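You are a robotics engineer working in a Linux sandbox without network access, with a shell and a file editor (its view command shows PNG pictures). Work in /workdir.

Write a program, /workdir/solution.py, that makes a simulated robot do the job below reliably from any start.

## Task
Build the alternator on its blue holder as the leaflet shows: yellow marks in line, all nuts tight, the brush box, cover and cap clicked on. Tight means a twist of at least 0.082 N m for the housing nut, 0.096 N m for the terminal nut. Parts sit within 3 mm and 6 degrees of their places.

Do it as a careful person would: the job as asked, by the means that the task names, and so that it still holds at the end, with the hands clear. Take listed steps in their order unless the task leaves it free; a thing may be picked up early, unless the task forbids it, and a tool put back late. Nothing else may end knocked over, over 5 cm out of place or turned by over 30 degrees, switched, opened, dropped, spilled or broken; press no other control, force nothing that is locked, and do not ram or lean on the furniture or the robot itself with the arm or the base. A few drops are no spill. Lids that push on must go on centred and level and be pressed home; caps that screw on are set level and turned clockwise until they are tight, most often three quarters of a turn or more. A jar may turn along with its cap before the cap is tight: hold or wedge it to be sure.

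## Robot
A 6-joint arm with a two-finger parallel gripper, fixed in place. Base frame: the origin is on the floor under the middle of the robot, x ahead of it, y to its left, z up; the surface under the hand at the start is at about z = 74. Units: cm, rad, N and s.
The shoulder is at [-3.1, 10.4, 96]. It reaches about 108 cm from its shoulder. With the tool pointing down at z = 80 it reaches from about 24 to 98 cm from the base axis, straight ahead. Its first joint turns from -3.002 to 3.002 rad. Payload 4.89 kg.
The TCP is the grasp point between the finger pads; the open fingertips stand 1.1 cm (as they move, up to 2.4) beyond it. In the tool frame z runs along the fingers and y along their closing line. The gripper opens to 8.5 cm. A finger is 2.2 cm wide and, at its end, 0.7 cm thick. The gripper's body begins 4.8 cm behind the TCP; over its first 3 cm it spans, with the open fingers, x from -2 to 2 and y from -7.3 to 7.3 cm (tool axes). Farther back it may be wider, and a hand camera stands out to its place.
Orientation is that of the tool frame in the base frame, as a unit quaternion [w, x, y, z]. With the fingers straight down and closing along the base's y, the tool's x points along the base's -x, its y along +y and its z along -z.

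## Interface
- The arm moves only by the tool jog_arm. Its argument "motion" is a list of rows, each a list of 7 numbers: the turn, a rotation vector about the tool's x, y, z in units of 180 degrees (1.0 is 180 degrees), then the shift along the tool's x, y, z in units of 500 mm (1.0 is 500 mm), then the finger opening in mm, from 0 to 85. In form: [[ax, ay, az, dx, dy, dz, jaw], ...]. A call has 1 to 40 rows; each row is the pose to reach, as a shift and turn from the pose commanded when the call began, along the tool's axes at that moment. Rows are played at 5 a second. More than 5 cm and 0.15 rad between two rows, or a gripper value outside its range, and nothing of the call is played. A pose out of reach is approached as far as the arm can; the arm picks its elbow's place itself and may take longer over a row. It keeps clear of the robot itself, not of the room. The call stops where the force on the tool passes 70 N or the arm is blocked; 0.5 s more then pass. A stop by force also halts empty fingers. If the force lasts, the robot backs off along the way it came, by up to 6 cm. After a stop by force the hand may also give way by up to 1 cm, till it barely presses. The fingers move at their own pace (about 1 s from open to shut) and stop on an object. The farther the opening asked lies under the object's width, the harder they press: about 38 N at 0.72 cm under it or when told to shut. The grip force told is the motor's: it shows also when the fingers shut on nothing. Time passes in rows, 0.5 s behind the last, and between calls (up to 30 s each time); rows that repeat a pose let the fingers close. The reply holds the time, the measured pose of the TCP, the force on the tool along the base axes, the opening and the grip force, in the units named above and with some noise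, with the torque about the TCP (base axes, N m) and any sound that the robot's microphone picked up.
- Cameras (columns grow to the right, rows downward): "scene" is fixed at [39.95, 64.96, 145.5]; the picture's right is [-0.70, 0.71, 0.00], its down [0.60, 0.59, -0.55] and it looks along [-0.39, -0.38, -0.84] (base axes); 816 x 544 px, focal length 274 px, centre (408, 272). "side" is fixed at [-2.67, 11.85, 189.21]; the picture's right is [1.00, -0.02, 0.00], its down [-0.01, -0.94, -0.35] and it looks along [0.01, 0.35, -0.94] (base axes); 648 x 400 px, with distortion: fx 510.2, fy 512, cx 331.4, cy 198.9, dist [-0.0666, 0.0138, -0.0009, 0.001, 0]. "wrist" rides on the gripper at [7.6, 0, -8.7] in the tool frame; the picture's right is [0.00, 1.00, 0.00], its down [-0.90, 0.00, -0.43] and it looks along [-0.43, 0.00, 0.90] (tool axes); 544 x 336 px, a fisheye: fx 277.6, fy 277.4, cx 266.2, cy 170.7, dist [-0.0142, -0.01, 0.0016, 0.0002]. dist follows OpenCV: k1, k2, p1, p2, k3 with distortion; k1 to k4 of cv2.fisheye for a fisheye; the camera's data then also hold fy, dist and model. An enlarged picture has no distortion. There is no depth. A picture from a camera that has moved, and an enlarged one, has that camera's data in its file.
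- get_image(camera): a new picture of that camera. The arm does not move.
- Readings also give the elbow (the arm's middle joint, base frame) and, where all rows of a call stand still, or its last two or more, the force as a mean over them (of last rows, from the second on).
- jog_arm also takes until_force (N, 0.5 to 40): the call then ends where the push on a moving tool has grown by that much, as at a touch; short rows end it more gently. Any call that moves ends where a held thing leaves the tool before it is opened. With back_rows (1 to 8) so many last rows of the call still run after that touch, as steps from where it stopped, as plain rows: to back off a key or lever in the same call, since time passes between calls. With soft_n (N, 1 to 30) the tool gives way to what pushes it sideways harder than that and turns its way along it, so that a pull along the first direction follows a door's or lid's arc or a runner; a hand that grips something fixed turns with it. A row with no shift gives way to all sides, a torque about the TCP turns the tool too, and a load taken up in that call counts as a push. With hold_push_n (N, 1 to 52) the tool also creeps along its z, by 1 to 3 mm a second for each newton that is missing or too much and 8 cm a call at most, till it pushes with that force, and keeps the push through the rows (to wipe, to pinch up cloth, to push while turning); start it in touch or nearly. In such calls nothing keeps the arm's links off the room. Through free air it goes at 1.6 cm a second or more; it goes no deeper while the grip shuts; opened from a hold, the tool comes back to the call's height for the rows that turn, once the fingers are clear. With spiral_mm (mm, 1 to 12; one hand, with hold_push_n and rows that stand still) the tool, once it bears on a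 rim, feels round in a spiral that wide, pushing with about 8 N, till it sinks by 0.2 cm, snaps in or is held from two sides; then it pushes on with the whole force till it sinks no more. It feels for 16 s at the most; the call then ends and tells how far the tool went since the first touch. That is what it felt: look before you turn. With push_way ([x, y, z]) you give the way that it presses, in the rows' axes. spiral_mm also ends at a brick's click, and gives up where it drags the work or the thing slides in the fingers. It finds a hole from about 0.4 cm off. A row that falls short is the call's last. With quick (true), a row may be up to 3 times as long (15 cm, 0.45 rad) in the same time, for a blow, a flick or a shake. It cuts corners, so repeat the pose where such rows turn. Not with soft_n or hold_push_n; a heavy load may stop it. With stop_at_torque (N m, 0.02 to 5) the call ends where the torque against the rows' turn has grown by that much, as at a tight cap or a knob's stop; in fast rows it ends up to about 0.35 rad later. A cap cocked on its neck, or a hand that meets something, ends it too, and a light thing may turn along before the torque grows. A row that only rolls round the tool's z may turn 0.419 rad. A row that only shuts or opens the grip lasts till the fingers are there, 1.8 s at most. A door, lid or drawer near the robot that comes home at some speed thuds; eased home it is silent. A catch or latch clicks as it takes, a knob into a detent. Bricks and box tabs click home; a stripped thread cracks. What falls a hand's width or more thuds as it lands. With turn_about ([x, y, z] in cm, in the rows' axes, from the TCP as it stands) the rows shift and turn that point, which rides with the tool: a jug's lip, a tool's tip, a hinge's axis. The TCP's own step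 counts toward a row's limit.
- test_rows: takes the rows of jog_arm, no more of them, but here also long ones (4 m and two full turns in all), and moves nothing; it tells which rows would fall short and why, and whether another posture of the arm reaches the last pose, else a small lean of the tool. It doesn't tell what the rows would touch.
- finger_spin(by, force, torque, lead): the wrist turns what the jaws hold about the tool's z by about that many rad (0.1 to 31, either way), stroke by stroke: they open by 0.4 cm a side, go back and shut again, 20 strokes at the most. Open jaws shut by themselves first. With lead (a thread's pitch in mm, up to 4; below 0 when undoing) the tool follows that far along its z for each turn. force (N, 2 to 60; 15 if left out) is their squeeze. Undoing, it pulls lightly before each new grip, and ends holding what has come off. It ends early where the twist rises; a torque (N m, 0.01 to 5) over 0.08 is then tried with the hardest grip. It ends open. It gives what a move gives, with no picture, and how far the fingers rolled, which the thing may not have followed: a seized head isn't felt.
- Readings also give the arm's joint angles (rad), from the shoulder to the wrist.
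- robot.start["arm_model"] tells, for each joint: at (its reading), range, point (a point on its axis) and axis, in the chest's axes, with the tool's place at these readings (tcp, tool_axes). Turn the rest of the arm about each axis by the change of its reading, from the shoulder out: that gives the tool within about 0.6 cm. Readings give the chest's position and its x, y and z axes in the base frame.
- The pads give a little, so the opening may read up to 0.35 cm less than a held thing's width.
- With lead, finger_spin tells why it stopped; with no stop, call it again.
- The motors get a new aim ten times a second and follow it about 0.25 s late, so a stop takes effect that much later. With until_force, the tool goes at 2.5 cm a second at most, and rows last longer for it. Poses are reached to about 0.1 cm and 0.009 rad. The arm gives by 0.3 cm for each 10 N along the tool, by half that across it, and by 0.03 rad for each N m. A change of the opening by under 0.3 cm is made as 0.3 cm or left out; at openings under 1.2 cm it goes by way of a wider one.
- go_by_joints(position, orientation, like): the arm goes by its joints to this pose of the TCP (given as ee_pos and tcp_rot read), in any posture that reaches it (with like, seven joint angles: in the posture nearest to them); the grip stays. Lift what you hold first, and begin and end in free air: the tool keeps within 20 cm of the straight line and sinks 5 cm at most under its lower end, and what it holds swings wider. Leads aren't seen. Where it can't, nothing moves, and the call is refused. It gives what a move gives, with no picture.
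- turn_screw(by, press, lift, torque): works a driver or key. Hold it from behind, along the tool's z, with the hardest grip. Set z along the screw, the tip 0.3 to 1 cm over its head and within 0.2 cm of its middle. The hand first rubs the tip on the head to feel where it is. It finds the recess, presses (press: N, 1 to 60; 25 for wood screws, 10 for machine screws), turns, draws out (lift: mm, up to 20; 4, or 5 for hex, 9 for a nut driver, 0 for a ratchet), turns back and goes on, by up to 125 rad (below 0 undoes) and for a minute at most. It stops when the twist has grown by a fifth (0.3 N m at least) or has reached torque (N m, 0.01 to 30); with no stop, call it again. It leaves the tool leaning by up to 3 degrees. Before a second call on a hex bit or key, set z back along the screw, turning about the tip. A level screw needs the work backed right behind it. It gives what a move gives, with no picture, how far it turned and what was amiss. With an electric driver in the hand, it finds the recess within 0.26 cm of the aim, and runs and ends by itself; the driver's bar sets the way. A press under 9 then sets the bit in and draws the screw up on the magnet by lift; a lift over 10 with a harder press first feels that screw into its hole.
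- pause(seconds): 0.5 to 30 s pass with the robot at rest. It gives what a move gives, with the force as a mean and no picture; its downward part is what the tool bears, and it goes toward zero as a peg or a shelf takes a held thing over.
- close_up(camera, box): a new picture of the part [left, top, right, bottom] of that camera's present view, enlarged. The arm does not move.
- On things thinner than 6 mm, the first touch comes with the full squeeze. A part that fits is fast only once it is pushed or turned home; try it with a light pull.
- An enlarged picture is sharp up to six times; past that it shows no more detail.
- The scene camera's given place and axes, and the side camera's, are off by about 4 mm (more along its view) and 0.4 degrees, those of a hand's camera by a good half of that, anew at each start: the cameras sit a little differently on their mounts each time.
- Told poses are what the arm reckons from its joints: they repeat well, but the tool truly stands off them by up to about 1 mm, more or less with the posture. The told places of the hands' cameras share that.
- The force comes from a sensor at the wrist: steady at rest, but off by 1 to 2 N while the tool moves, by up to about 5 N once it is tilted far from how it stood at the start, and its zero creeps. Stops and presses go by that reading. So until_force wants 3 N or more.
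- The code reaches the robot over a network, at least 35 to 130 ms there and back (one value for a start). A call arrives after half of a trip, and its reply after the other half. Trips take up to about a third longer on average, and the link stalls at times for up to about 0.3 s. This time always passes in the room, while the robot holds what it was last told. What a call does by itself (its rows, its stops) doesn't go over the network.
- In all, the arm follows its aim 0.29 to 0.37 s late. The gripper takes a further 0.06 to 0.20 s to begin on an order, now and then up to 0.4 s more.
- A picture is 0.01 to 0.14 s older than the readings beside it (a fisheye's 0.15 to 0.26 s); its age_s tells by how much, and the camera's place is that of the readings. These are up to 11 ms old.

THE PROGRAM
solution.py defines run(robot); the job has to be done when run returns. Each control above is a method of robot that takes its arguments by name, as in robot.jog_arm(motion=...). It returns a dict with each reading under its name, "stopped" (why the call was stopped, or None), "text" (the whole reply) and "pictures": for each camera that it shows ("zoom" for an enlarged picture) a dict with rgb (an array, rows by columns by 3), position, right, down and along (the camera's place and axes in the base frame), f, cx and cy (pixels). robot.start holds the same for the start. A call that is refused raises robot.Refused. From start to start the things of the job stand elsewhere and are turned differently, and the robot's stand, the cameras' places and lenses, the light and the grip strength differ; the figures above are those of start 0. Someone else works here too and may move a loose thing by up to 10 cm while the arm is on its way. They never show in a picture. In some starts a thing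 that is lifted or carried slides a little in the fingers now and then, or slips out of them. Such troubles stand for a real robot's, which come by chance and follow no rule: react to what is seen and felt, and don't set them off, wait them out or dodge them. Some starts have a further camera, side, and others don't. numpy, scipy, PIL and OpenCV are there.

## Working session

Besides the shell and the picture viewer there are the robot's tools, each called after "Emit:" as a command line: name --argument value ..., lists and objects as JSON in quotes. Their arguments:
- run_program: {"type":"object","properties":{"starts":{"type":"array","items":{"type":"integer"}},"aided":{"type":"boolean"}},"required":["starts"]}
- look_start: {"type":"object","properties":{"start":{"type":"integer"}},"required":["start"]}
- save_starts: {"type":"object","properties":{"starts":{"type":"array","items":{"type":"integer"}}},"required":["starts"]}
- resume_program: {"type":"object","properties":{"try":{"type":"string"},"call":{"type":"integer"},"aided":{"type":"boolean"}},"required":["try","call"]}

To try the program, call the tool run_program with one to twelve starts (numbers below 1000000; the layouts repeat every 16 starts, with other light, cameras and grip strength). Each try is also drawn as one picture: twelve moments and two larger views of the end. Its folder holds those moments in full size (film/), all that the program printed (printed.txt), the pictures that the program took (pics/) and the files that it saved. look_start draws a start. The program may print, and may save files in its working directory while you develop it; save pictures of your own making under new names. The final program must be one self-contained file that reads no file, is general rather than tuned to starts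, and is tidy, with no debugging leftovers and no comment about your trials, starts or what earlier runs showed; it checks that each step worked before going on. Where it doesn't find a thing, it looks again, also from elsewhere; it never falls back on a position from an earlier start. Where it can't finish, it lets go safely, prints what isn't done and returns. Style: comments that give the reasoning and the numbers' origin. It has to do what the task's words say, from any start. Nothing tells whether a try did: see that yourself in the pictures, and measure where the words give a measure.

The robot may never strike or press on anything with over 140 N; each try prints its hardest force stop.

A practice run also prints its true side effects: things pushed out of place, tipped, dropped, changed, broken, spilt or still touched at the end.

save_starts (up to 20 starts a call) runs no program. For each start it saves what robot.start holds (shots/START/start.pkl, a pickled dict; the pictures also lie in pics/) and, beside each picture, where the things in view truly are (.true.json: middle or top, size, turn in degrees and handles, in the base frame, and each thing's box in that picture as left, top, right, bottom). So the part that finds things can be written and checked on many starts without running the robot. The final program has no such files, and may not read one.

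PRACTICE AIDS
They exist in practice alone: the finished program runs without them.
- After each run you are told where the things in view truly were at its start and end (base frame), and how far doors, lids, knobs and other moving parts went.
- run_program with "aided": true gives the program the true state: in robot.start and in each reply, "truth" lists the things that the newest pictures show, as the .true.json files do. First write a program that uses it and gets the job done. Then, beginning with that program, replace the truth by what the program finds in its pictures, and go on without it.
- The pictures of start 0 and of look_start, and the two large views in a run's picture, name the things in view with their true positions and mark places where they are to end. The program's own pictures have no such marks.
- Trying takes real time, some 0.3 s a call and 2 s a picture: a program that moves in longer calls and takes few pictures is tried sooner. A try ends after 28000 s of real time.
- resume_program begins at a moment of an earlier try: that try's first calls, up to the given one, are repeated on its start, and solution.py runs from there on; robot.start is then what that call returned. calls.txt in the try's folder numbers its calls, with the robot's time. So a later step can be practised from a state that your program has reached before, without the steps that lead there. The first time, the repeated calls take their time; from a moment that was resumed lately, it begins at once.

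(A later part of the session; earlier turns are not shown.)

View /workdir/tmp/s.png

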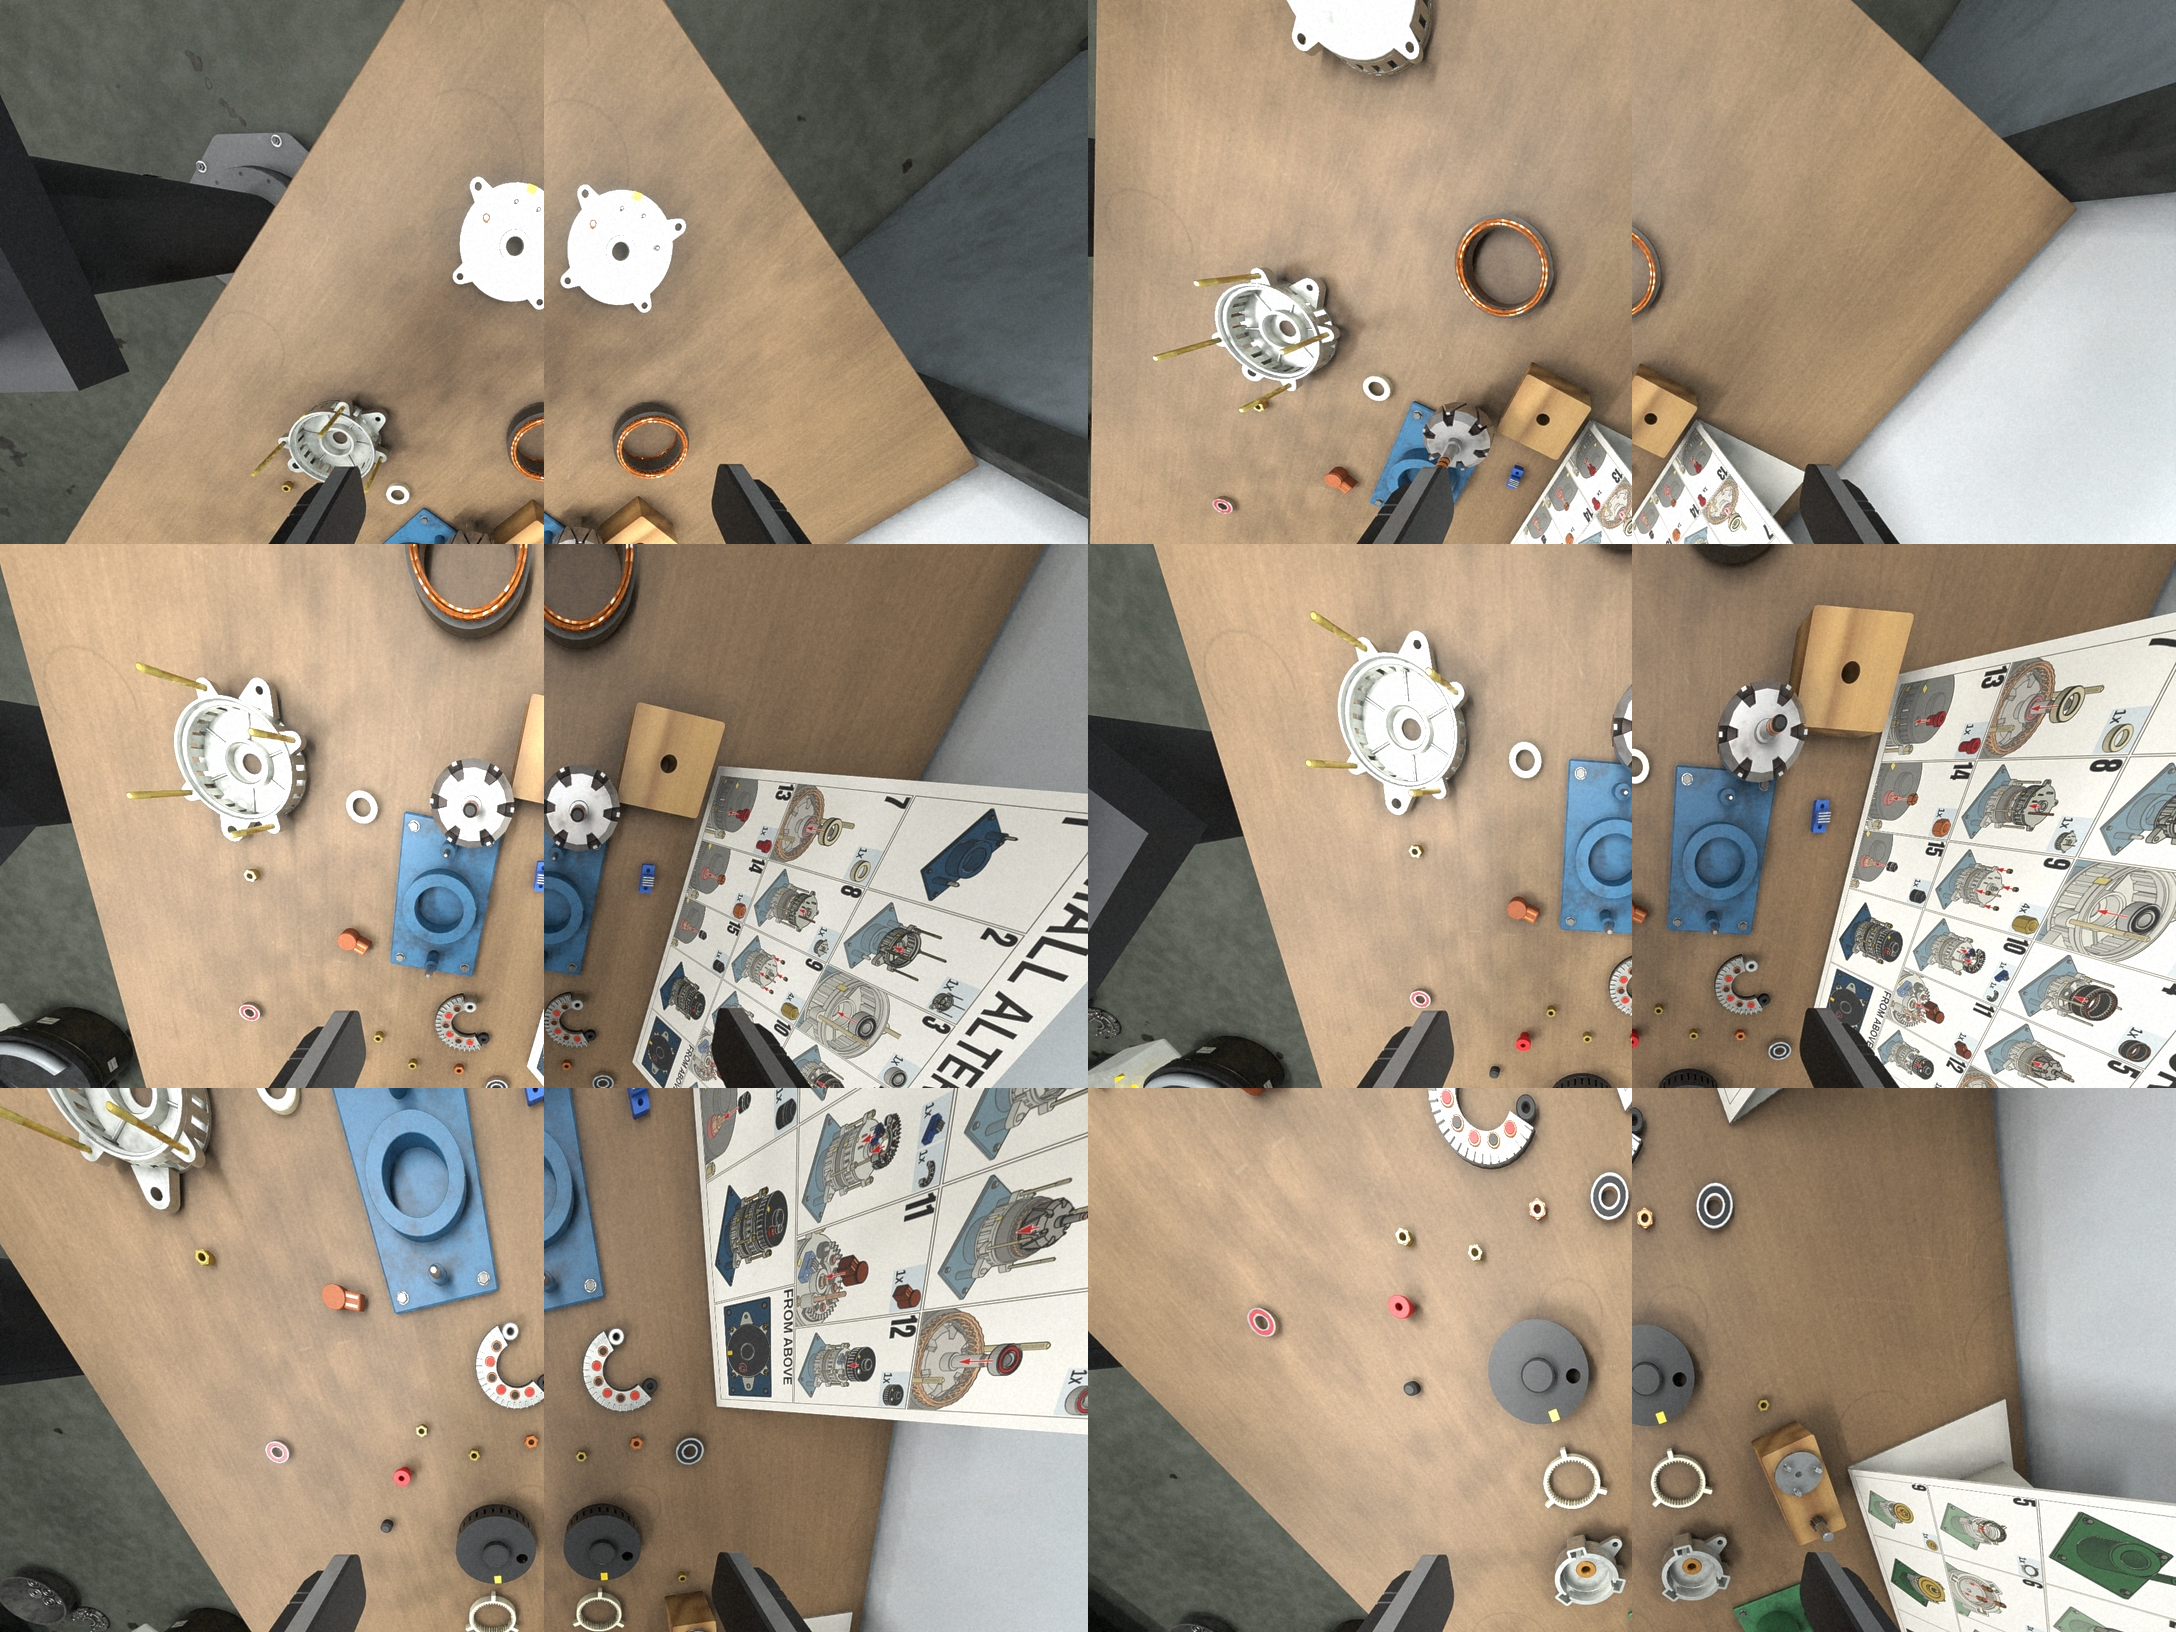

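Emit:
run_program --starts '[20,21,22,23,24,25,26,27,28,29,30,31]' --aided true

```text
start 20: the program ran to its end; ended at 28 s after 24 calls; force stops 0; side effects: none; picture: runs/019_start20/film.png
truly, at the start (base frame, cm): drive end housing middle [26.3, 56.8, 78.9], turned -110.0 degrees; large bearing middle [35.9, 30.0, 74.5], turned 34.0 degrees; wound stator middle [8.5, 66.7, 76.2], turned 21.0 degrees; small rotor middle [43.3, 39.0, 80.9], turned 39.0 degrees; small bearing middle [34.1, 48.3, 74.4], turned 125.0 degrees; bearing sleeve middle [28.0, 40.4, 74.5], turned 32.0 degrees; slip ring housing middle [34.9, 86.1, 79.0], turned 154.0 degrees; small rectifier middle [64.6, 39.7, 75.0], turned -37.0 degrees; blue regulator middle [41.9, 21.6, 75.0], turned 125.0 degrees; terminal bush middle [33.4, 34.5, 75.2], turned 37.0 degrees; housing nut middle [72.1, 23.1, 74.5], turned 40.0 degrees; housing nut middle [50.7, 58.2, 74.5], turned 101.0 degrees; housing nut middle [51.7, 27.4, 74.5], turned 124.0 degrees; housing nut middle [58.9, 31.9, 74.5], turned 165.0 degrees; brush box middle [56.7, 14.4, 75.0], turned -92.0 degrees; end cover middle [82.9, 33.9, 76.3], turned -21.0 degrees
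truly, at the end (base frame, cm): drive end housing middle [26.3, 56.8, 78.9], turned -110.0 degrees; large bearing middle [35.9, 30.0, 74.5], turned 34.0 degrees; wound stator middle [8.5, 66.7, 76.2], turned 21.0 degrees; small rotor middle [43.3, 39.0, 80.9], turned 39.0 degrees; small bearing middle [34.1, 48.3, 74.4], turned 125.0 degrees; bearing sleeve middle [28.0, 40.4, 74.5], turned 32.0 degrees; slip ring housing middle [34.9, 86.1, 79.0], turned 154.0 degrees; small rectifier middle [64.6, 39.7, 75.0], turned -37.0 degrees; blue regulator middle [41.9, 21.6, 75.0], turned 125.0 degrees; terminal bush middle [33.4, 34.5, 75.2], turned 37.0 degrees; housing nut middle [72.1, 23.1, 74.5], turned 40.0 degrees; housing nut middle [50.7, 58.2, 74.5], turned 101.0 degrees; housing nut middle [51.7, 27.4, 74.5], turned 124.0 degrees; housing nut middle [58.9, 31.9, 74.5], turned 165.0 degrees; brush box middle [56.7, 14.4, 75.0], turned -92.0 degrees; end cover middle [82.9, 33.9, 76.3], turned -21.0 degrees
[3 5s] holder holder [45.591 48.547 74.047] -0.786 tilt 0.000 sup 0.93 
[6 10s] pose 0 (57.994979955165086, 1.5839012844092606)
[9 14s] pose 1 (76.03311712668369, 1.2841139984314256)
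[12 17s] pose 2 (66.97347833284456, 1.0848441085020843)
[15 19s] pose 3 (67.03244363739098, 0.8848253993027324)
[18 22s] pose 4 (57.94034518364556, 0.7846659204236088)
[21 25s] pose 5 (67.07494688779113, 0.48498481711715247)
[24 28s] pose 6 (58.00422398412033, 0.184479526931788)
real 29.413715600967407 1798249242.137863

start 21: the program ran to its end; ended at 27 s after 27 calls; force stops 0; side effects: none; picture: runs/019_start21/film.png
truly, at the start (base frame, cm): drive end housing middle [25.7, 49.1, 78.9], turned -112.0 degrees; large bearing middle [40.1, 43.5, 74.5], turned 120.0 degrees; wound stator middle [16.0, 65.5, 76.2], turned -136.0 degrees; small rotor middle [33.1, 66.3, 80.9], turned -34.0 degrees; small bearing middle [49.9, 35.7, 74.4], turned -69.0 degrees; bearing sleeve middle [46.4, 69.3, 74.5], turned -126.0 degrees; slip ring housing middle [23.9, 91.6, 79.0], turned 107.0 degrees; small rectifier middle [58.7, 44.7, 75.0], turned -36.0 degrees; blue regulator middle [64.4, 26.0, 75.0], turned 162.0 degrees; terminal bush middle [76.2, 52.8, 75.2], turned -62.0 degrees; housing nut middle [52.0, 40.7, 74.5], turned -141.0 degrees; housing nut middle [64.9, 50.7, 74.5], turned -14.0 degrees; housing nut middle [53.7, 31.3, 74.5], turned -29.0 degrees; housing nut middle [62.8, 54.3, 74.5], turned -51.0 degrees; brush box middle [42.1, 28.4, 75.0], turned 137.0 degrees; end cover middle [85.2, 48.2, 76.3], turned -36.0 degrees
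truly, at the end (base frame, cm): drive end housing middle [25.7, 49.1, 78.9], turned -112.0 degrees; large bearing middle [40.1, 43.5, 74.5], turned 120.0 degrees; wound stator middle [16.0, 65.5, 76.2], turned -136.0 degrees; small rotor middle [33.1, 66.3, 80.9], turned -34.0 degrees; small bearing middle [49.9, 35.7, 74.4], turned -69.0 degrees; bearing sleeve middle [46.4, 69.3, 74.5], turned -126.0 degrees; slip ring housing middle [23.9, 91.6, 79.0], turned 107.0 degrees; small rectifier middle [58.7, 44.7, 75.0], turned -36.0 degrees; blue regulator middle [64.4, 26.0, 75.0], turned 162.0 degrees; terminal bush middle [76.2, 52.8, 75.2], turned -62.0 degrees; housing nut middle [52.0, 40.7, 74.5], turned -141.0 degrees; housing nut middle [64.9, 50.7, 74.5], turned -14.0 degrees; housing nut middle [53.7, 31.3, 74.5], turned -29.0 degrees; housing nut middle [62.8, 54.3, 74.5], turned -51.0 degrees; brush box middle [42.1, 28.4, 75.0], turned 137.0 degrees; end cover middle [85.2, 48.2, 76.3], turned -36.0 degrees
[2 3s] holder holder [45.439 56.277 74.103] -0.785 tilt 0.000 sup 0.87 
[5 8s] pose 0 (66.97911316223886, 1.5469060103388104)
[8 10s] pose 1 (66.98372414251092, 1.4468672266005789)
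[11 13s] pose 2 (76.02131937818496, 1.246965908508789)
[14 15s] pose 3 (75.96715342830743, 1.0469478992990369)
[17 17s] pose 4 (75.99728218824671, 0.9473499109768005)
[20 20s] pose 5 (67.01128337824908, 0.8467440759936596)
[23 23s] pose 6 (75.94642651237778, 0.5471262623892639)
[27 27s] pose 7 (48.9765913472957, 0.14816303479545223)
real 42.62579536437988 1798249164.8650696

start 22: the program ran to its end; ended at 28 s after 25 calls; force stops 0; side effects: none; picture: runs/019_start22/film.png
truly, at the start (base frame, cm): drive end housing middle [20.9, 56.2, 78.9], turned 122.0 degrees; large bearing middle [60.4, 30.1, 74.5], turned -85.0 degrees; wound stator middle [12.6, 77.4, 76.2], turned 174.0 degrees; small rotor middle [47.7, 63.5, 80.9], turned -44.0 degrees; small bearing middle [74.3, 27.9, 74.4], turned 131.0 degrees; bearing sleeve middle [58.1, 13.1, 74.5], turned 154.0 degrees; slip ring housing middle [38.1, 88.4, 79.0], turned 87.0 degrees; small rectifier middle [67.6, 43.3, 75.0], turned 53.0 degrees; blue regulator middle [49.6, 26.8, 75.0], turned -50.0 degrees; terminal bush middle [64.2, 23.6, 75.2], turned 141.0 degrees; housing nut middle [39.6, 32.8, 74.5], turned -46.0 degrees; housing nut middle [59.7, 57.3, 74.5], turned 1.0 degrees; housing nut middle [33.9, 32.9, 74.5], turned -127.0 degrees; housing nut middle [35.6, 51.2, 74.5], turned -53.0 degrees; brush box middle [38.8, 43.4, 75.0], turned -85.0 degrees; end cover middle [85.9, 29.9, 76.3], turned 129.0 degrees
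truly, at the end (base frame, cm): drive end housing middle [20.9, 56.2, 78.9], turned 122.0 degrees; large bearing middle [60.4, 30.1, 74.5], turned -85.0 degrees; wound stator middle [12.6, 77.4, 76.2], turned 174.0 degrees; small rotor middle [47.7, 63.5, 80.9], turned -44.0 degrees; small bearing middle [74.3, 27.9, 74.4], turned 131.0 degrees; bearing sleeve middle [58.1, 13.1, 74.5], turned 154.0 degrees; slip ring housing middle [38.1, 88.4, 79.0], turned 87.0 degrees; small rectifier middle [67.6, 43.3, 75.0], turned 53.0 degrees; blue regulator middle [49.6, 26.8, 75.0], turned -50.0 degrees; terminal bush middle [64.2, 23.6, 75.2], turned 141.0 degrees; housing nut middle [39.6, 32.8, 74.5], turned -46.0 degrees; housing nut middle [59.7, 57.3, 74.5], turned 1.0 degrees; housing nut middle [33.9, 32.9, 74.5], turned -127.0 degrees; brush box middle [38.8, 43.4, 75.0], turned -85.0 degrees; end cover middle [85.9, 29.9, 76.3], turned 129.0 degrees; terminal nut middle [65.6, 34.6, 74.4], turned -131.0 degrees
[3 3s] holder holder [48.973 52.209 74.107] -0.784 tilt 0.000 sup 0.91 
[6 9s] pose 0 (66.9774364991674, 1.4749457538326844)
[9 12s] pose 1 (75.95241931630618, 1.275278820173446)
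[12 14s] pose 2 (76.07157813533252, 1.1749839015944072)
[15 16s] pose 3 (75.96021195336411, 0.9749434445242461)
[18 19s] pose 4 (67.03701813177553, 0.7754828765294616)
[21 23s] pose 5 (75.9868541262237, 0.47541869568018014)
[25 27s] pose 6 (48.98766579456507, 0.07498707352572512)
real 36.678017377853394 1798249176.3630345

start 23: the program ran to its end; ended at 27 s after 20 calls; force stops 0; side effects: none; picture: runs/019_start23/film.png
truly, at the start (base frame, cm): drive end housing middle [39.9, 41.2, 78.9], turned -139.0 degrees; large bearing middle [59.9, 30.3, 74.5], turned -156.0 degrees; wound stator middle [30.5, 73.7, 76.2], turned -25.0 degrees; small rotor middle [57.7, 53.3, 80.9], turned -96.0 degrees; small bearing middle [70.0, 22.7, 74.4], turned -44.0 degrees; bearing sleeve middle [77.0, 24.9, 74.5], turned 55.0 degrees; slip ring housing middle [34.9, 58.1, 79.0], turned -38.0 degrees; small rectifier middle [72.3, 38.5, 75.0], turned 153.0 degrees; blue regulator middle [84.4, 24.6, 75.0], turned -38.0 degrees; terminal bush middle [61.6, 9.0, 75.2], turned 177.0 degrees; housing nut middle [80.7, 28.2, 74.5], turned 114.0 degrees; housing nut middle [48.0, 23.5, 74.5], turned -12.0 degrees; housing nut middle [65.1, 18.9, 74.5], turned -165.0 degrees; housing nut middle [69.2, 49.6, 74.5], turned 50.0 degrees; brush box middle [62.7, 0.5, 75.0], turned 81.0 degrees; end cover middle [95.5, 31.0, 76.3], turned 64.0 degrees
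truly, at the end (base frame, cm): drive end housing middle [39.9, 41.2, 78.9], turned -139.0 degrees; large bearing middle [59.9, 30.3, 74.5], turned -156.0 degrees; wound stator middle [30.5, 73.7, 76.2], turned -25.0 degrees; small rotor middle [57.7, 53.3, 80.9], turned -96.0 degrees; small bearing middle [70.0, 22.7, 74.4], turned -44.0 degrees; bearing sleeve middle [77.0, 24.9, 74.5], turned 55.0 degrees; slip ring housing middle [34.9, 58.1, 79.0], turned -38.0 degrees; small rectifier middle [72.3, 38.5, 75.0], turned 153.0 degrees; blue regulator middle [84.4, 24.6, 75.0], turned -38.0 degrees; terminal bush middle [61.6, 9.0, 75.2], turned 177.0 degrees; brush box middle [62.7, 0.5, 75.0], turned 81.0 degrees; end cover middle [95.5, 31.0, 76.3], turned 64.0 degrees; terminal cap middle [65.6, 34.5, 74.7], turned 25.0 degrees
[2 6s] holder holder [56.082 45.623 74.056] -0.782 tilt 0.000 sup 0.92 
[5 12s] pose 0 (76.04496893286235, 0.2419487559606609)
[8 15s] pose 1 (75.97535455659289, 0.44304410749361256)
[11 18s] pose 2 (66.98153178302209, 0.7427359837028971)
[14 20s] pose 3 (75.9908316838288, 0.8428425831165164)
[17 24s] pose 4 (75.98920581240469, 1.1426440793550778)
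[20 27s] pose 5 (57.99277972299655, 1.443019251712742)
real 33.65551781654358 1798249177.0321565

start 24: the program crashed; ended at 5 s after 1 calls; force stops 0; side effects: none; picture: runs/019_start24/film.png
truly, at the start (base frame, cm): drive end housing middle [42.8, 14.5, 78.9], turned -118.0 degrees; large bearing middle [51.6, -39.1, 74.5], turned 8.0 degrees; wound stator middle [56.5, 33.2, 76.2], turned -67.0 degrees; small rotor middle [51.1, -3.3, 80.9], turned 19.0 degrees; small bearing middle [50.4, -50.5, 74.4], turned 145.0 degrees; bearing sleeve middle [55.8, -31.9, 74.5], turned 100.0 degrees; slip ring housing middle [65.6, 16.4, 79.0], turned -91.0 degrees; small rectifier middle [64.2, -31.8, 75.0], turned 96.0 degrees; blue regulator middle [50.3, -29.0, 75.0], turned -46.0 degrees; terminal bush middle [38.2, -49.7, 75.2], turned 71.0 degrees; housing nut middle [53.9, -23.5, 74.5], turned 9.0 degrees; housing nut middle [75.7, -37.6, 74.5], turned 12.0 degrees; housing nut middle [57.2, -44.5, 74.5], turned -9.0 degrees; housing nut middle [46.7, -13.7, 74.5], turned 145.0 degrees; brush box middle [42.8, -47.7, 75.0], turned 6.0 degrees; end cover middle [81.7, -47.6, 76.3], turned -28.0 degrees
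truly, at the end (base frame, cm): drive end housing middle [42.8, 14.5, 78.9], turned -118.0 degrees; large bearing middle [51.6, -39.1, 74.5], turned 8.0 degrees; wound stator middle [56.5, 33.2, 76.2], turned -67.0 degrees; small rotor middle [51.1, -3.3, 80.9], turned 19.0 degrees; small bearing middle [50.4, -50.5, 74.4], turned 145.0 degrees; bearing sleeve middle [55.8, -31.9, 74.5], turned 100.0 degrees; slip ring housing middle [65.6, 16.4, 79.0], turned -91.0 degrees; small rectifier middle [64.2, -31.8, 75.0], turned 96.0 degrees; blue regulator middle [50.3, -29.0, 75.0], turned -46.0 degrees; terminal bush middle [38.2, -49.7, 75.2], turned 71.0 degrees; housing nut middle [53.9, -23.5, 74.5], turned 9.0 degrees; housing nut middle [75.7, -37.6, 74.5], turned 12.0 degrees; housing nut middle [57.2, -44.5, 74.5], turned -9.0 degrees; housing nut middle [46.7, -13.7, 74.5], turned 145.0 degrees; brush box middle [42.8, -47.7, 75.0], turned 6.0 degrees; end cover middle [81.7, -47.6, 76.3], turned -28.0 degrees
Traceback (most recent call last):
  File "solution.py", line 1107, in run
    hand = a.rolled(p + 34 * UP, 1.3); w.go(hand.shifted(hand.R[:, 0] * 4));
                                       ~~~~^^^^^^^^^^^^^^^^^^^^^^^^^^^^^^^^
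  File "solution.py", line 835, in go
    self.arm.travel(goal, self.columns(), load)
    ~~~~~~~~~~~~~~~^^^^^^^^^^^^^^^^^^^^^^^^^^^^
  File "solution.py", line 711, in travel
    raise Trouble(f"the arm did not get through: {self.stopped or 'out of reach'}")
<run_path>.Trouble: the arm did not get through: out of reach

start 25: the program ran to its end; ended at 27 s after 26 calls; force stops 0; side effects: none; picture: runs/019_start25/film.png
truly, at the start (base frame, cm): drive end housing middle [45.9, 14.4, 78.9], turned 10.0 degrees; large bearing middle [48.0, -2.9, 74.5], turned 64.0 degrees; wound stator middle [42.8, 46.4, 76.2], turned -58.0 degrees; small rotor middle [69.2, 4.9, 80.9], turned -163.0 degrees; small bearing middle [31.6, -17.8, 74.4], turned -130.0 degrees; bearing sleeve middle [54.2, -7.4, 74.5], turned 102.0 degrees; slip ring housing middle [76.7, 43.6, 79.0], turned -45.0 degrees; small rectifier middle [70.3, -13.0, 75.0], turned -90.0 degrees; blue regulator middle [50.6, -27.5, 75.0], turned 14.0 degrees; terminal bush middle [67.6, -39.9, 75.2], turned 99.0 degrees; housing nut middle [33.4, 2.8, 74.5], turned 141.0 degrees; housing nut middle [61.1, -14.5, 74.5], turned 51.0 degrees; housing nut middle [43.6, -10.6, 74.5], turned 40.0 degrees; housing nut middle [60.1, -34.4, 74.5], turned -129.0 degrees; brush box middle [51.0, 3.3, 75.0], turned -158.0 degrees; end cover middle [79.1, -31.0, 76.3], turned 44.0 degrees
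truly, at the end (base frame, cm): drive end housing middle [45.9, 14.4, 78.9], turned 10.0 degrees; large bearing middle [48.0, -2.9, 74.5], turned 64.0 degrees; wound stator middle [42.8, 46.4, 76.2], turned -58.0 degrees; small rotor middle [69.2, 4.9, 80.9], turned -163.0 degrees; small bearing middle [31.6, -17.8, 74.4], turned -130.0 degrees; bearing sleeve middle [54.2, -7.4, 74.5], turned 102.0 degrees; slip ring housing middle [76.7, 43.6, 79.0], turned -45.0 degrees; small rectifier middle [70.3, -13.0, 75.0], turned -90.0 degrees; blue regulator middle [50.6, -27.5, 75.0], turned 14.0 degrees; terminal bush middle [67.6, -39.9, 75.2], turned 99.0 degrees; housing nut middle [33.4, 2.8, 74.5], turned 141.0 degrees; housing nut middle [61.1, -14.5, 74.5], turned 51.0 degrees; housing nut middle [43.6, -10.6, 74.5], turned 40.0 degrees; housing nut middle [60.1, -34.4, 74.5], turned -129.0 degrees; brush box middle [51.0, 3.3, 75.0], turned -158.0 degrees; end cover middle [79.1, -31.0, 76.3], turned 44.0 degrees
[3 4s] holder holder [61.389  7.966 74.028] -1.571 tilt 0.000 sup 0.93 
[7 10s] pose 0 (49.00550989429658, 0.8402563613831455)
[11 13s] pose 1 (66.97195308485486, 0.5415206239965121)
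[14 15s] pose 2 (76.00963425777024, 0.44122904916679884)
[17 19s] pose 3 (57.99832152743733, 0.1413362295184883)
[20 22s] pose 4 (57.99120622991041, -0.1589685667217904)
[23 24s] pose 5 (58.007717589989696, -0.2585258167550212)
[26 26s] pose 6 (58.03594489624512, -0.5584166702797498)
real 29.97535729408264 1798249238.1489036

start 26: the program ran to its end; ended at 24 s after 20 calls; force stops 0; side effects: none; picture: runs/019_start26/film.png
truly, at the start (base frame, cm): drive end housing middle [17.7, 46.8, 78.9], turned 28.0 degrees; large bearing middle [54.5, 35.7, 74.5], turned 78.0 degrees; wound stator middle [5.2, 65.5, 76.2], turned 3.0 degrees; small rotor middle [49.2, 58.7, 80.9], turned 70.0 degrees; small bearing middle [35.6, 61.1, 74.4], turned 170.0 degrees; bearing sleeve middle [37.9, 37.8, 74.5], turned -36.0 degrees; slip ring housing middle [27.8, 81.3, 79.0], turned 116.0 degrees; small rectifier middle [65.1, 42.3, 75.0], turned 136.0 degrees; blue regulator middle [29.8, 35.7, 75.0], turned -171.0 degrees; terminal bush middle [85.7, 28.3, 75.2], turned -107.0 degrees; housing nut middle [72.0, 35.0, 74.5], turned 52.0 degrees; housing nut middle [73.7, 38.3, 74.5], turned -11.0 degrees; housing nut middle [60.0, 20.5, 74.5], turned -167.0 degrees; housing nut middle [49.4, 21.6, 74.5], turned 59.0 degrees; brush box middle [62.0, 27.5, 75.0], turned -132.0 degrees; end cover middle [56.5, 2.0, 76.3], turned -126.0 degrees
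truly, at the end (base frame, cm): drive end housing middle [17.7, 46.8, 78.9], turned 28.0 degrees; large bearing middle [54.5, 35.7, 74.5], turned 78.0 degrees; wound stator middle [5.2, 65.5, 76.2], turned 3.0 degrees; small rotor middle [49.2, 58.7, 80.9], turned 70.0 degrees; small bearing middle [35.6, 61.1, 74.4], turned 170.0 degrees; bearing sleeve middle [37.9, 37.8, 74.5], turned -36.0 degrees; slip ring housing middle [27.8, 81.3, 79.0], turned 116.0 degrees; small rectifier middle [65.1, 42.3, 75.0], turned 136.0 degrees; blue regulator middle [29.8, 35.7, 75.0], turned -171.0 degrees; terminal bush middle [85.7, 28.3, 75.2], turned -107.0 degrees; housing nut middle [72.0, 35.0, 74.5], turned 52.0 degrees; housing nut middle [73.7, 38.3, 74.5], turned -11.0 degrees; housing nut middle [60.0, 20.5, 74.5], turned -167.0 degrees; housing nut middle [49.4, 21.6, 74.5], turned 59.0 degrees; brush box middle [62.0, 27.5, 75.0], turned -132.0 degrees; end cover middle [56.5, 2.0, 76.3], turned -126.0 degrees
[2 4s] holder holder [45.454 48.83  73.847] -0.784 tilt 0.000 sup 0.89 
[5 9s] pose 0 (57.99321425822162, 1.4891443610573054)
[8 13s] pose 1 (76.04226719397575, 1.1894596690430401)
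[11 16s] pose 2 (67.05774377355682, 0.8895575837609166)
[14 18s] pose 3 (57.94082843729454, 0.7895475171773149)
[17 21s] pose 4 (66.93470923220627, 0.48964095121924445)
[20 23s] pose 5 (58.0403618183071, 0.1896238706770871)
real 24.950037956237793 1798249218.0885215

start 27: the program ran to its end; ended at 31 s after 25 calls; force stops 0; side effects: none; picture: runs/019_start27/film.png
truly, at the start (base frame, cm): drive end housing middle [52.3, 11.8, 78.9], turned 83.0 degrees; large bearing middle [52.2, -1.4, 74.5], turned -14.0 degrees; wound stator middle [47.7, 33.3, 76.2], turned 15.0 degrees; small rotor middle [65.8, 15.4, 80.9], turned 8.0 degrees; small bearing middle [49.7, -50.5, 74.4], turned 56.0 degrees; bearing sleeve middle [38.7, -3.8, 74.5], turned -116.0 degrees; slip ring housing middle [70.2, 29.4, 79.0], turned 160.0 degrees; small rectifier middle [70.3, -31.6, 75.0], turned 8.0 degrees; blue regulator middle [53.4, -19.8, 75.0], turned 71.0 degrees; terminal bush middle [49.3, -37.7, 75.2], turned 81.0 degrees; housing nut middle [54.9, -25.9, 74.5], turned -110.0 degrees; housing nut middle [43.2, -11.3, 74.5], turned 102.0 degrees; housing nut middle [49.9, -12.5, 74.5], turned -111.0 degrees; brush box middle [62.7, -48.7, 75.0], turned -72.0 degrees; end cover middle [78.2, -44.7, 76.3], turned -125.0 degrees; terminal nut middle [60.0, -25.6, 74.4], turned 116.0 degrees
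truly, at the end (base frame, cm): drive end housing middle [52.3, 11.8, 78.9], turned 83.0 degrees; large bearing middle [52.2, -1.4, 74.5], turned -14.0 degrees; wound stator middle [47.7, 33.3, 76.2], turned 15.0 degrees; small rotor middle [65.8, 15.4, 80.9], turned 8.0 degrees; small bearing middle [49.7, -50.5, 74.4], turned 56.0 degrees; bearing sleeve middle [38.7, -3.8, 74.5], turned -116.0 degrees; slip ring housing middle [70.2, 29.4, 79.0], turned 160.0 degrees; small rectifier middle [70.3, -31.6, 75.0], turned 8.0 degrees; blue regulator middle [53.4, -19.8, 75.0], turned 71.0 degrees; terminal bush middle [49.3, -37.7, 75.2], turned 81.0 degrees; housing nut middle [62.6, -36.9, 74.5], turned 175.0 degrees; housing nut middle [54.9, -25.9, 74.5], turned -110.0 degrees; housing nut middle [43.2, -11.3, 74.5], turned 102.0 degrees; housing nut middle [49.9, -12.5, 74.5], turned -111.0 degrees; brush box middle [62.7, -48.7, 75.0], turned -72.0 degrees; end cover middle [78.2, -44.7, 76.3], turned -125.0 degrees
[2 6s] holder holder [61.617 -7.145 74.113] -1.571 tilt 0.000 sup 0.94 
[6 12s] pose 0 (48.99146252154553, 0.7741399785595034)
[10 15s] pose 1 (57.95121051367262, 0.5722083971873031)
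[13 18s] pose 2 (58.00935183226925, 0.2737059094995937)
[16 20s] pose 3 (75.9944241375642, 0.2730036344831616)
[19 24s] pose 4 (58.01240039853549, -0.12634340354877308)
[22 28s] pose 5 (66.98394210555244, -0.42698579648330115)
[25 31s] pose 6 (75.97084769831123, -0.7260739166986089)
real 38.58458733558655 1798249176.4506278

start 28: the program ran to its end; ended at 24 s after 21 calls; force stops 0; side effects: none; picture: runs/019_start28/film.png
truly, at the start (base frame, cm): drive end housing middle [44.6, 23.7, 78.9], turned -3.0 degrees; large bearing middle [66.4, 7.5, 74.5], turned -110.0 degrees; wound stator middle [35.8, 78.4, 76.2], turned -154.0 degrees; small rotor middle [29.2, 57.4, 80.9], turned 112.0 degrees; small bearing middle [66.3, 19.6, 74.4], turned 119.0 degrees; bearing sleeve middle [78.8, 3.1, 74.5], turned -38.0 degrees; slip ring housing middle [34.3, 42.6, 79.0], turned 58.0 degrees; small rectifier middle [73.6, 32.4, 75.0], turned -90.0 degrees; blue regulator middle [63.6, 24.9, 75.0], turned -114.0 degrees; terminal bush middle [73.6, 1.2, 75.2], turned -155.0 degrees; housing nut middle [57.4, 49.7, 74.5], turned -144.0 degrees; housing nut middle [61.0, 46.1, 74.5], turned 67.0 degrees; housing nut middle [65.3, 14.2, 74.5], turned -90.0 degrees; housing nut middle [83.4, 30.4, 74.5], turned 65.0 degrees; brush box middle [73.9, 15.6, 75.0], turned -168.0 degrees; end cover middle [91.9, 20.4, 76.3], turned 126.0 degrees
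truly, at the end (base frame, cm): drive end housing middle [44.6, 23.7, 78.9], turned -3.0 degrees; large bearing middle [66.4, 7.5, 74.5], turned -110.0 degrees; wound stator middle [35.8, 78.4, 76.2], turned -154.0 degrees; small rotor middle [29.2, 57.4, 80.9], turned 112.0 degrees; small bearing middle [66.3, 19.6, 74.4], turned 119.0 degrees; bearing sleeve middle [78.8, 3.1, 74.5], turned -38.0 degrees; slip ring housing middle [34.3, 42.6, 79.0], turned 58.0 degrees; small rectifier middle [73.6, 32.4, 75.0], turned -90.0 degrees; blue regulator middle [63.6, 24.9, 75.0], turned -114.0 degrees; terminal bush middle [73.6, 1.2, 75.2], turned -155.0 degrees; housing nut middle [57.4, 49.7, 74.5], turned -144.0 degrees; housing nut middle [61.0, 46.1, 74.5], turned 67.0 degrees; housing nut middle [65.3, 14.2, 74.5], turned -90.0 degrees; housing nut middle [83.4, 30.4, 74.5], turned 65.0 degrees; brush box middle [73.9, 15.6, 75.0], turned -168.0 degrees; end cover middle [91.9, 20.4, 76.3], turned 126.0 degrees
[3 4s] holder holder [55.911 38.36  73.965] -0.786 tilt 0.000 sup 0.96 
[6 10s] pose 0 (67.00243652286088, 0.057940755543606504)
[9 13s] pose 1 (76.03345710935417, 0.35810875512317886)
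[12 16s] pose 2 (67.00210295207158, 0.6590534864225)
[15 19s] pose 3 (58.02063943115415, 0.9575994187314292)
[18 21s] pose 4 (67.00618628156657, 1.0580735521322793)
[21 24s] pose 5 (57.978887536757725, 1.3579080959056284)
real 24.41206192970276 1798249246.5360303

start 29: the program ran to its end; ended at 23 s after 20 calls; force stops 0; side effects: none; picture: runs/019_start29/film.png
truly, at the start (base frame, cm): drive end housing middle [24.0, 65.4, 78.9], turned 85.0 degrees; large bearing middle [33.2, 42.7, 74.5], turned -147.0 degrees; wound stator middle [1.7, 69.9, 76.2], turned 108.0 degrees; small rotor middle [42.1, 49.3, 80.9], turned 137.0 degrees; small bearing middle [93.9, 41.7, 74.4], turned -98.0 degrees; bearing sleeve middle [26.9, 47.5, 74.5], turned 22.0 degrees; slip ring housing middle [37.4, 86.5, 79.0], turned 116.0 degrees; small rectifier middle [65.9, 42.7, 75.0], turned -154.0 degrees; blue regulator middle [49.8, 16.4, 75.0], turned -3.0 degrees; terminal bush middle [52.9, 34.3, 75.2], turned -63.0 degrees; housing nut middle [56.5, 62.3, 74.5], turned 158.0 degrees; housing nut middle [76.6, 21.0, 74.5], turned 153.0 degrees; housing nut middle [56.8, 45.2, 74.5], turned 142.0 degrees; housing nut middle [58.6, 27.2, 74.5], turned 61.0 degrees; brush box middle [47.7, 37.4, 75.0], turned 97.0 degrees; end cover middle [80.1, 38.8, 76.3], turned -62.0 degrees
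truly, at the end (base frame, cm): drive end housing middle [24.0, 65.4, 78.9], turned 85.0 degrees; large bearing middle [33.2, 42.7, 74.5], turned -147.0 degrees; wound stator middle [1.7, 69.9, 76.2], turned 108.0 degrees; small rotor middle [42.1, 49.3, 80.9], turned 137.0 degrees; small bearing middle [93.9, 41.7, 74.4], turned -98.0 degrees; bearing sleeve middle [26.9, 47.5, 74.5], turned 22.0 degrees; slip ring housing middle [37.4, 86.5, 79.0], turned 116.0 degrees; small rectifier middle [65.9, 42.7, 75.0], turned -154.0 degrees; blue regulator middle [49.8, 16.4, 75.0], turned -3.0 degrees; terminal bush middle [52.9, 34.3, 75.2], turned -63.0 degrees; housing nut middle [56.5, 62.3, 74.5], turned 158.0 degrees; housing nut middle [76.6, 21.0, 74.5], turned 153.0 degrees; housing nut middle [56.8, 45.2, 74.5], turned 142.0 degrees; housing nut middle [58.6, 27.2, 74.5], turned 61.0 degrees; brush box middle [47.7, 37.4, 75.0], turned 97.0 degrees; end cover middle [80.1, 38.8, 76.3], turned -62.0 degrees
[2 4s] holder holder [49.281 52.6   73.98 ] -0.787 tilt 0.000 sup 0.88 
[5 10s] pose 0 (75.97325845322155, 0.3740535922128799)
[8 12s] pose 1 (75.99991578942702, 0.5754485185926592)
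[11 15s] pose 2 (76.00017960505093, 0.8749293068476302)
[14 17s] pose 3 (66.9489962583458, 0.9746324991933774)
[17 20s] pose 4 (76.03467235413065, 1.1747810689034215)
[20 23s] pose 5 (67.02109071031296, 1.4744087849403191)
real 24.07864785194397 1798249219.1393752

start 30: the program ran to its end; ended at 23 s after 20 calls; force stops 0; side effects: none; picture: runs/019_start30/film.png
truly, at the start (base frame, cm): drive end housing middle [41.7, 25.0, 78.9], turned -132.0 degrees; large bearing middle [69.2, 49.5, 74.5], turned 97.0 degrees; wound stator middle [42.2, 72.9, 76.2], turned -18.0 degrees; small rotor middle [54.2, 53.0, 80.9], turned 179.0 degrees; small bearing middle [56.1, 5.6, 74.4], turned -137.0 degrees; bearing sleeve middle [54.3, 11.1, 74.5], turned -30.0 degrees; slip ring housing middle [37.8, 43.7, 79.0], turned -158.0 degrees; small rectifier middle [70.9, 24.4, 75.0], turned -115.0 degrees; blue regulator middle [79.7, 11.7, 75.0], turned 74.0 degrees; terminal bush middle [92.7, 38.7, 75.2], turned 143.0 degrees; housing nut middle [47.8, 39.1, 74.5], turned 89.0 degrees; housing nut middle [68.5, -1.4, 74.5], turned 141.0 degrees; housing nut middle [72.4, 7.6, 74.5], turned 91.0 degrees; housing nut middle [54.1, 28.4, 74.5], turned -99.0 degrees; brush box middle [86.5, 13.9, 75.0], turned 75.0 degrees; end cover middle [102.3, 28.5, 76.3], turned 140.0 degrees
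truly, at the end (base frame, cm): drive end housing middle [41.7, 25.0, 78.9], turned -132.0 degrees; large bearing middle [69.2, 49.5, 74.5], turned 97.0 degrees; wound stator middle [42.2, 72.9, 76.2], turned -18.0 degrees; small rotor middle [54.2, 53.0, 80.9], turned 179.0 degrees; small bearing middle [56.1, 5.6, 74.4], turned -137.0 degrees; bearing sleeve middle [54.3, 11.1, 74.5], turned -30.0 degrees; slip ring housing middle [37.8, 43.7, 79.0], turned -158.0 degrees; small rectifier middle [70.9, 24.4, 75.0], turned -115.0 degrees; blue regulator middle [79.7, 11.7, 75.0], turned 74.0 degrees; terminal bush middle [92.7, 38.7, 75.2], turned 143.0 degrees; housing nut middle [47.8, 39.1, 74.5], turned 89.0 degrees; housing nut middle [68.5, -1.4, 74.5], turned 141.0 degrees; housing nut middle [72.4, 7.6, 74.5], turned 91.0 degrees; housing nut middle [54.1, 28.4, 74.5], turned -99.0 degrees; brush box middle [86.5, 13.9, 75.0], turned 75.0 degrees; end cover middle [102.3, 28.5, 76.3], turned 140.0 degrees
[2 3s] holder holder [59.806 42.029 73.906] -0.785 tilt 0.000 sup 0.89 
[5 9s] pose 0 (75.92298795490072, 0.17220774034271127)
[8 11s] pose 1 (75.99426952080005, 0.37295575453455176)
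[11 14s] pose 2 (76.02865249364874, 0.6728100461392087)
[14 17s] pose 3 (66.97651528707657, 0.8725023401006107)
[17 20s] pose 4 (76.02338719104799, 1.0722579444833071)
[20 23s] pose 5 (66.98546857341523, 1.3722882249517545)
real 24.17419719696045 1798249217.6736841

start 31: the program ran to its end; ended at 26 s after 21 calls; force stops 0; side effects: none; picture: runs/019_start31/film.png
truly, at the start (base frame, cm): drive end housing middle [36.4, 42.1, 78.9], turned -46.0 degrees; large bearing middle [46.1, 8.1, 74.5], turned -145.0 degrees; wound stator middle [19.0, 71.6, 76.2], turned 81.0 degrees; small rotor middle [20.4, 48.3, 80.9], turned 77.0 degrees; small bearing middle [50.6, 28.3, 74.4], turned -115.0 degrees; bearing sleeve middle [62.1, 41.3, 74.5], turned -43.0 degrees; slip ring housing middle [34.9, 84.8, 79.0], turned 13.0 degrees; small rectifier middle [40.6, 17.8, 75.0], turned 174.0 degrees; blue regulator middle [70.6, 12.1, 75.0], turned -83.0 degrees; terminal bush middle [59.6, -1.1, 75.2], turned -19.0 degrees; housing nut middle [67.4, 42.8, 74.5], turned 123.0 degrees; housing nut middle [56.3, 50.4, 74.5], turned 118.0 degrees; housing nut middle [68.0, 28.9, 74.5], turned -6.0 degrees; housing nut middle [68.5, 18.9, 74.5], turned -54.0 degrees; brush box middle [86.0, 54.5, 75.0], turned 13.0 degrees; end cover middle [78.7, 28.1, 76.3], turned -49.0 degrees
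truly, at the end (base frame, cm): drive end housing middle [36.4, 42.1, 78.9], turned -46.0 degrees; large bearing middle [46.1, 8.1, 74.5], turned -145.0 degrees; wound stator middle [19.0, 71.6, 76.2], turned 81.0 degrees; small rotor middle [20.4, 48.3, 80.9], turned 77.0 degrees; small bearing middle [50.6, 28.3, 74.4], turned -115.0 degrees; bearing sleeve middle [62.1, 41.3, 74.5], turned -43.0 degrees; slip ring housing middle [34.9, 84.8, 79.0], turned 13.0 degrees; small rectifier middle [40.6, 17.8, 75.0], turned 174.0 degrees; blue regulator middle [70.6, 12.1, 75.0], turned -83.0 degrees; terminal bush middle [59.6, -1.1, 75.2], turned -19.0 degrees; housing nut middle [67.4, 42.8, 74.5], turned 123.0 degrees; housing nut middle [56.3, 50.4, 74.5], turned 118.0 degrees; housing nut middle [68.0, 28.9, 74.5], turned -6.0 degrees; housing nut middle [68.5, 18.9, 74.5], turned -54.0 degrees; brush box middle [86.0, 54.5, 75.0], turned 13.0 degrees; end cover middle [78.7, 28.1, 76.3], turned -49.0 degrees
[3 6s] holder holder [45.639 48.727 73.841] -0.784 tilt 0.000 sup 0.82 
[6 11s] pose 0 (58.02979665654534, 1.4857374419484997)
[9 15s] pose 1 (75.94806778318986, 1.1865490443722226)
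[12 18s] pose 2 (66.96982156165566, 0.8850247911360557)
[15 20s] pose 3 (57.99689991715074, 0.7856420063577458)
[18 23s] pose 4 (66.98800638920373, 0.4866819316144627)
[21 26s] pose 5 (57.953861821279865, 0.18639732316629665)
real 25.306782722473145 1798249246.240021
```

```bash
cd /workdir; for d in runs/019*; do echo $d $(grep -c pose $d/printed.txt) $(grep -c TROUBLE $d/printed.txt) $(grep holder $d/printed.txt) $(grep real $d/printed.txt); done
```

```text
runs/019_start20 7 0 [3 5s] holder holder [45.591 48.547 74.047] -0.786 tilt 0.000 sup 0.93 real 29.413715600967407 1798249242.137863
runs/019_start21 8 0 [2 3s] holder holder [45.439 56.277 74.103] -0.785 tilt 0.000 sup 0.87 real 42.62579536437988 1798249164.8650696
runs/019_start22 7 0 [3 3s] holder holder [48.973 52.209 74.107] -0.784 tilt 0.000 sup 0.91 real 36.678017377853394 1798249176.3630345
runs/019_start23 6 0 [2 6s] holder holder [56.082 45.623 74.056] -0.782 tilt 0.000 sup 0.92 real 33.65551781654358 1798249177.0321565
runs/019_start24 0 0
runs/019_start25 7 0 [3 4s] holder holder [61.389 7.966 74.028] -1.571 tilt 0.000 sup 0.93 real 29.97535729408264 1798249238.1489036
runs/019_start26 6 0 [2 4s] holder holder [45.454 48.83 73.847] -0.784 tilt 0.000 sup 0.89 real 24.950037956237793 1798249218.0885215
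runs/019_start27 7 0 [2 6s] holder holder [61.617 -7.145 74.113] -1.571 tilt 0.000 sup 0.94 real 38.58458733558655 1798249176.4506278
runs/019_start28 6 0 [3 4s] holder holder [55.911 38.36 73.965] -0.786 tilt 0.000 sup 0.96 real 24.41206192970276 1798249246.5360303
runs/019_start29 6 0 [2 4s] holder holder [49.281 52.6 73.98 ] -0.787 tilt 0.000 sup 0.88 real 24.07864785194397 1798249219.1393752
runs/019_start30 6 0 [2 3s] holder holder [59.806 42.029 73.906] -0.785 tilt 0.000 sup 0.89 real 24.17419719696045 1798249217.6736841
runs/019_start31 6 0 [3 6s] holder holder [45.639 48.727 73.841] -0.784 tilt 0.000 sup 0.82 real 25.306782722473145 1798249246.240021
```

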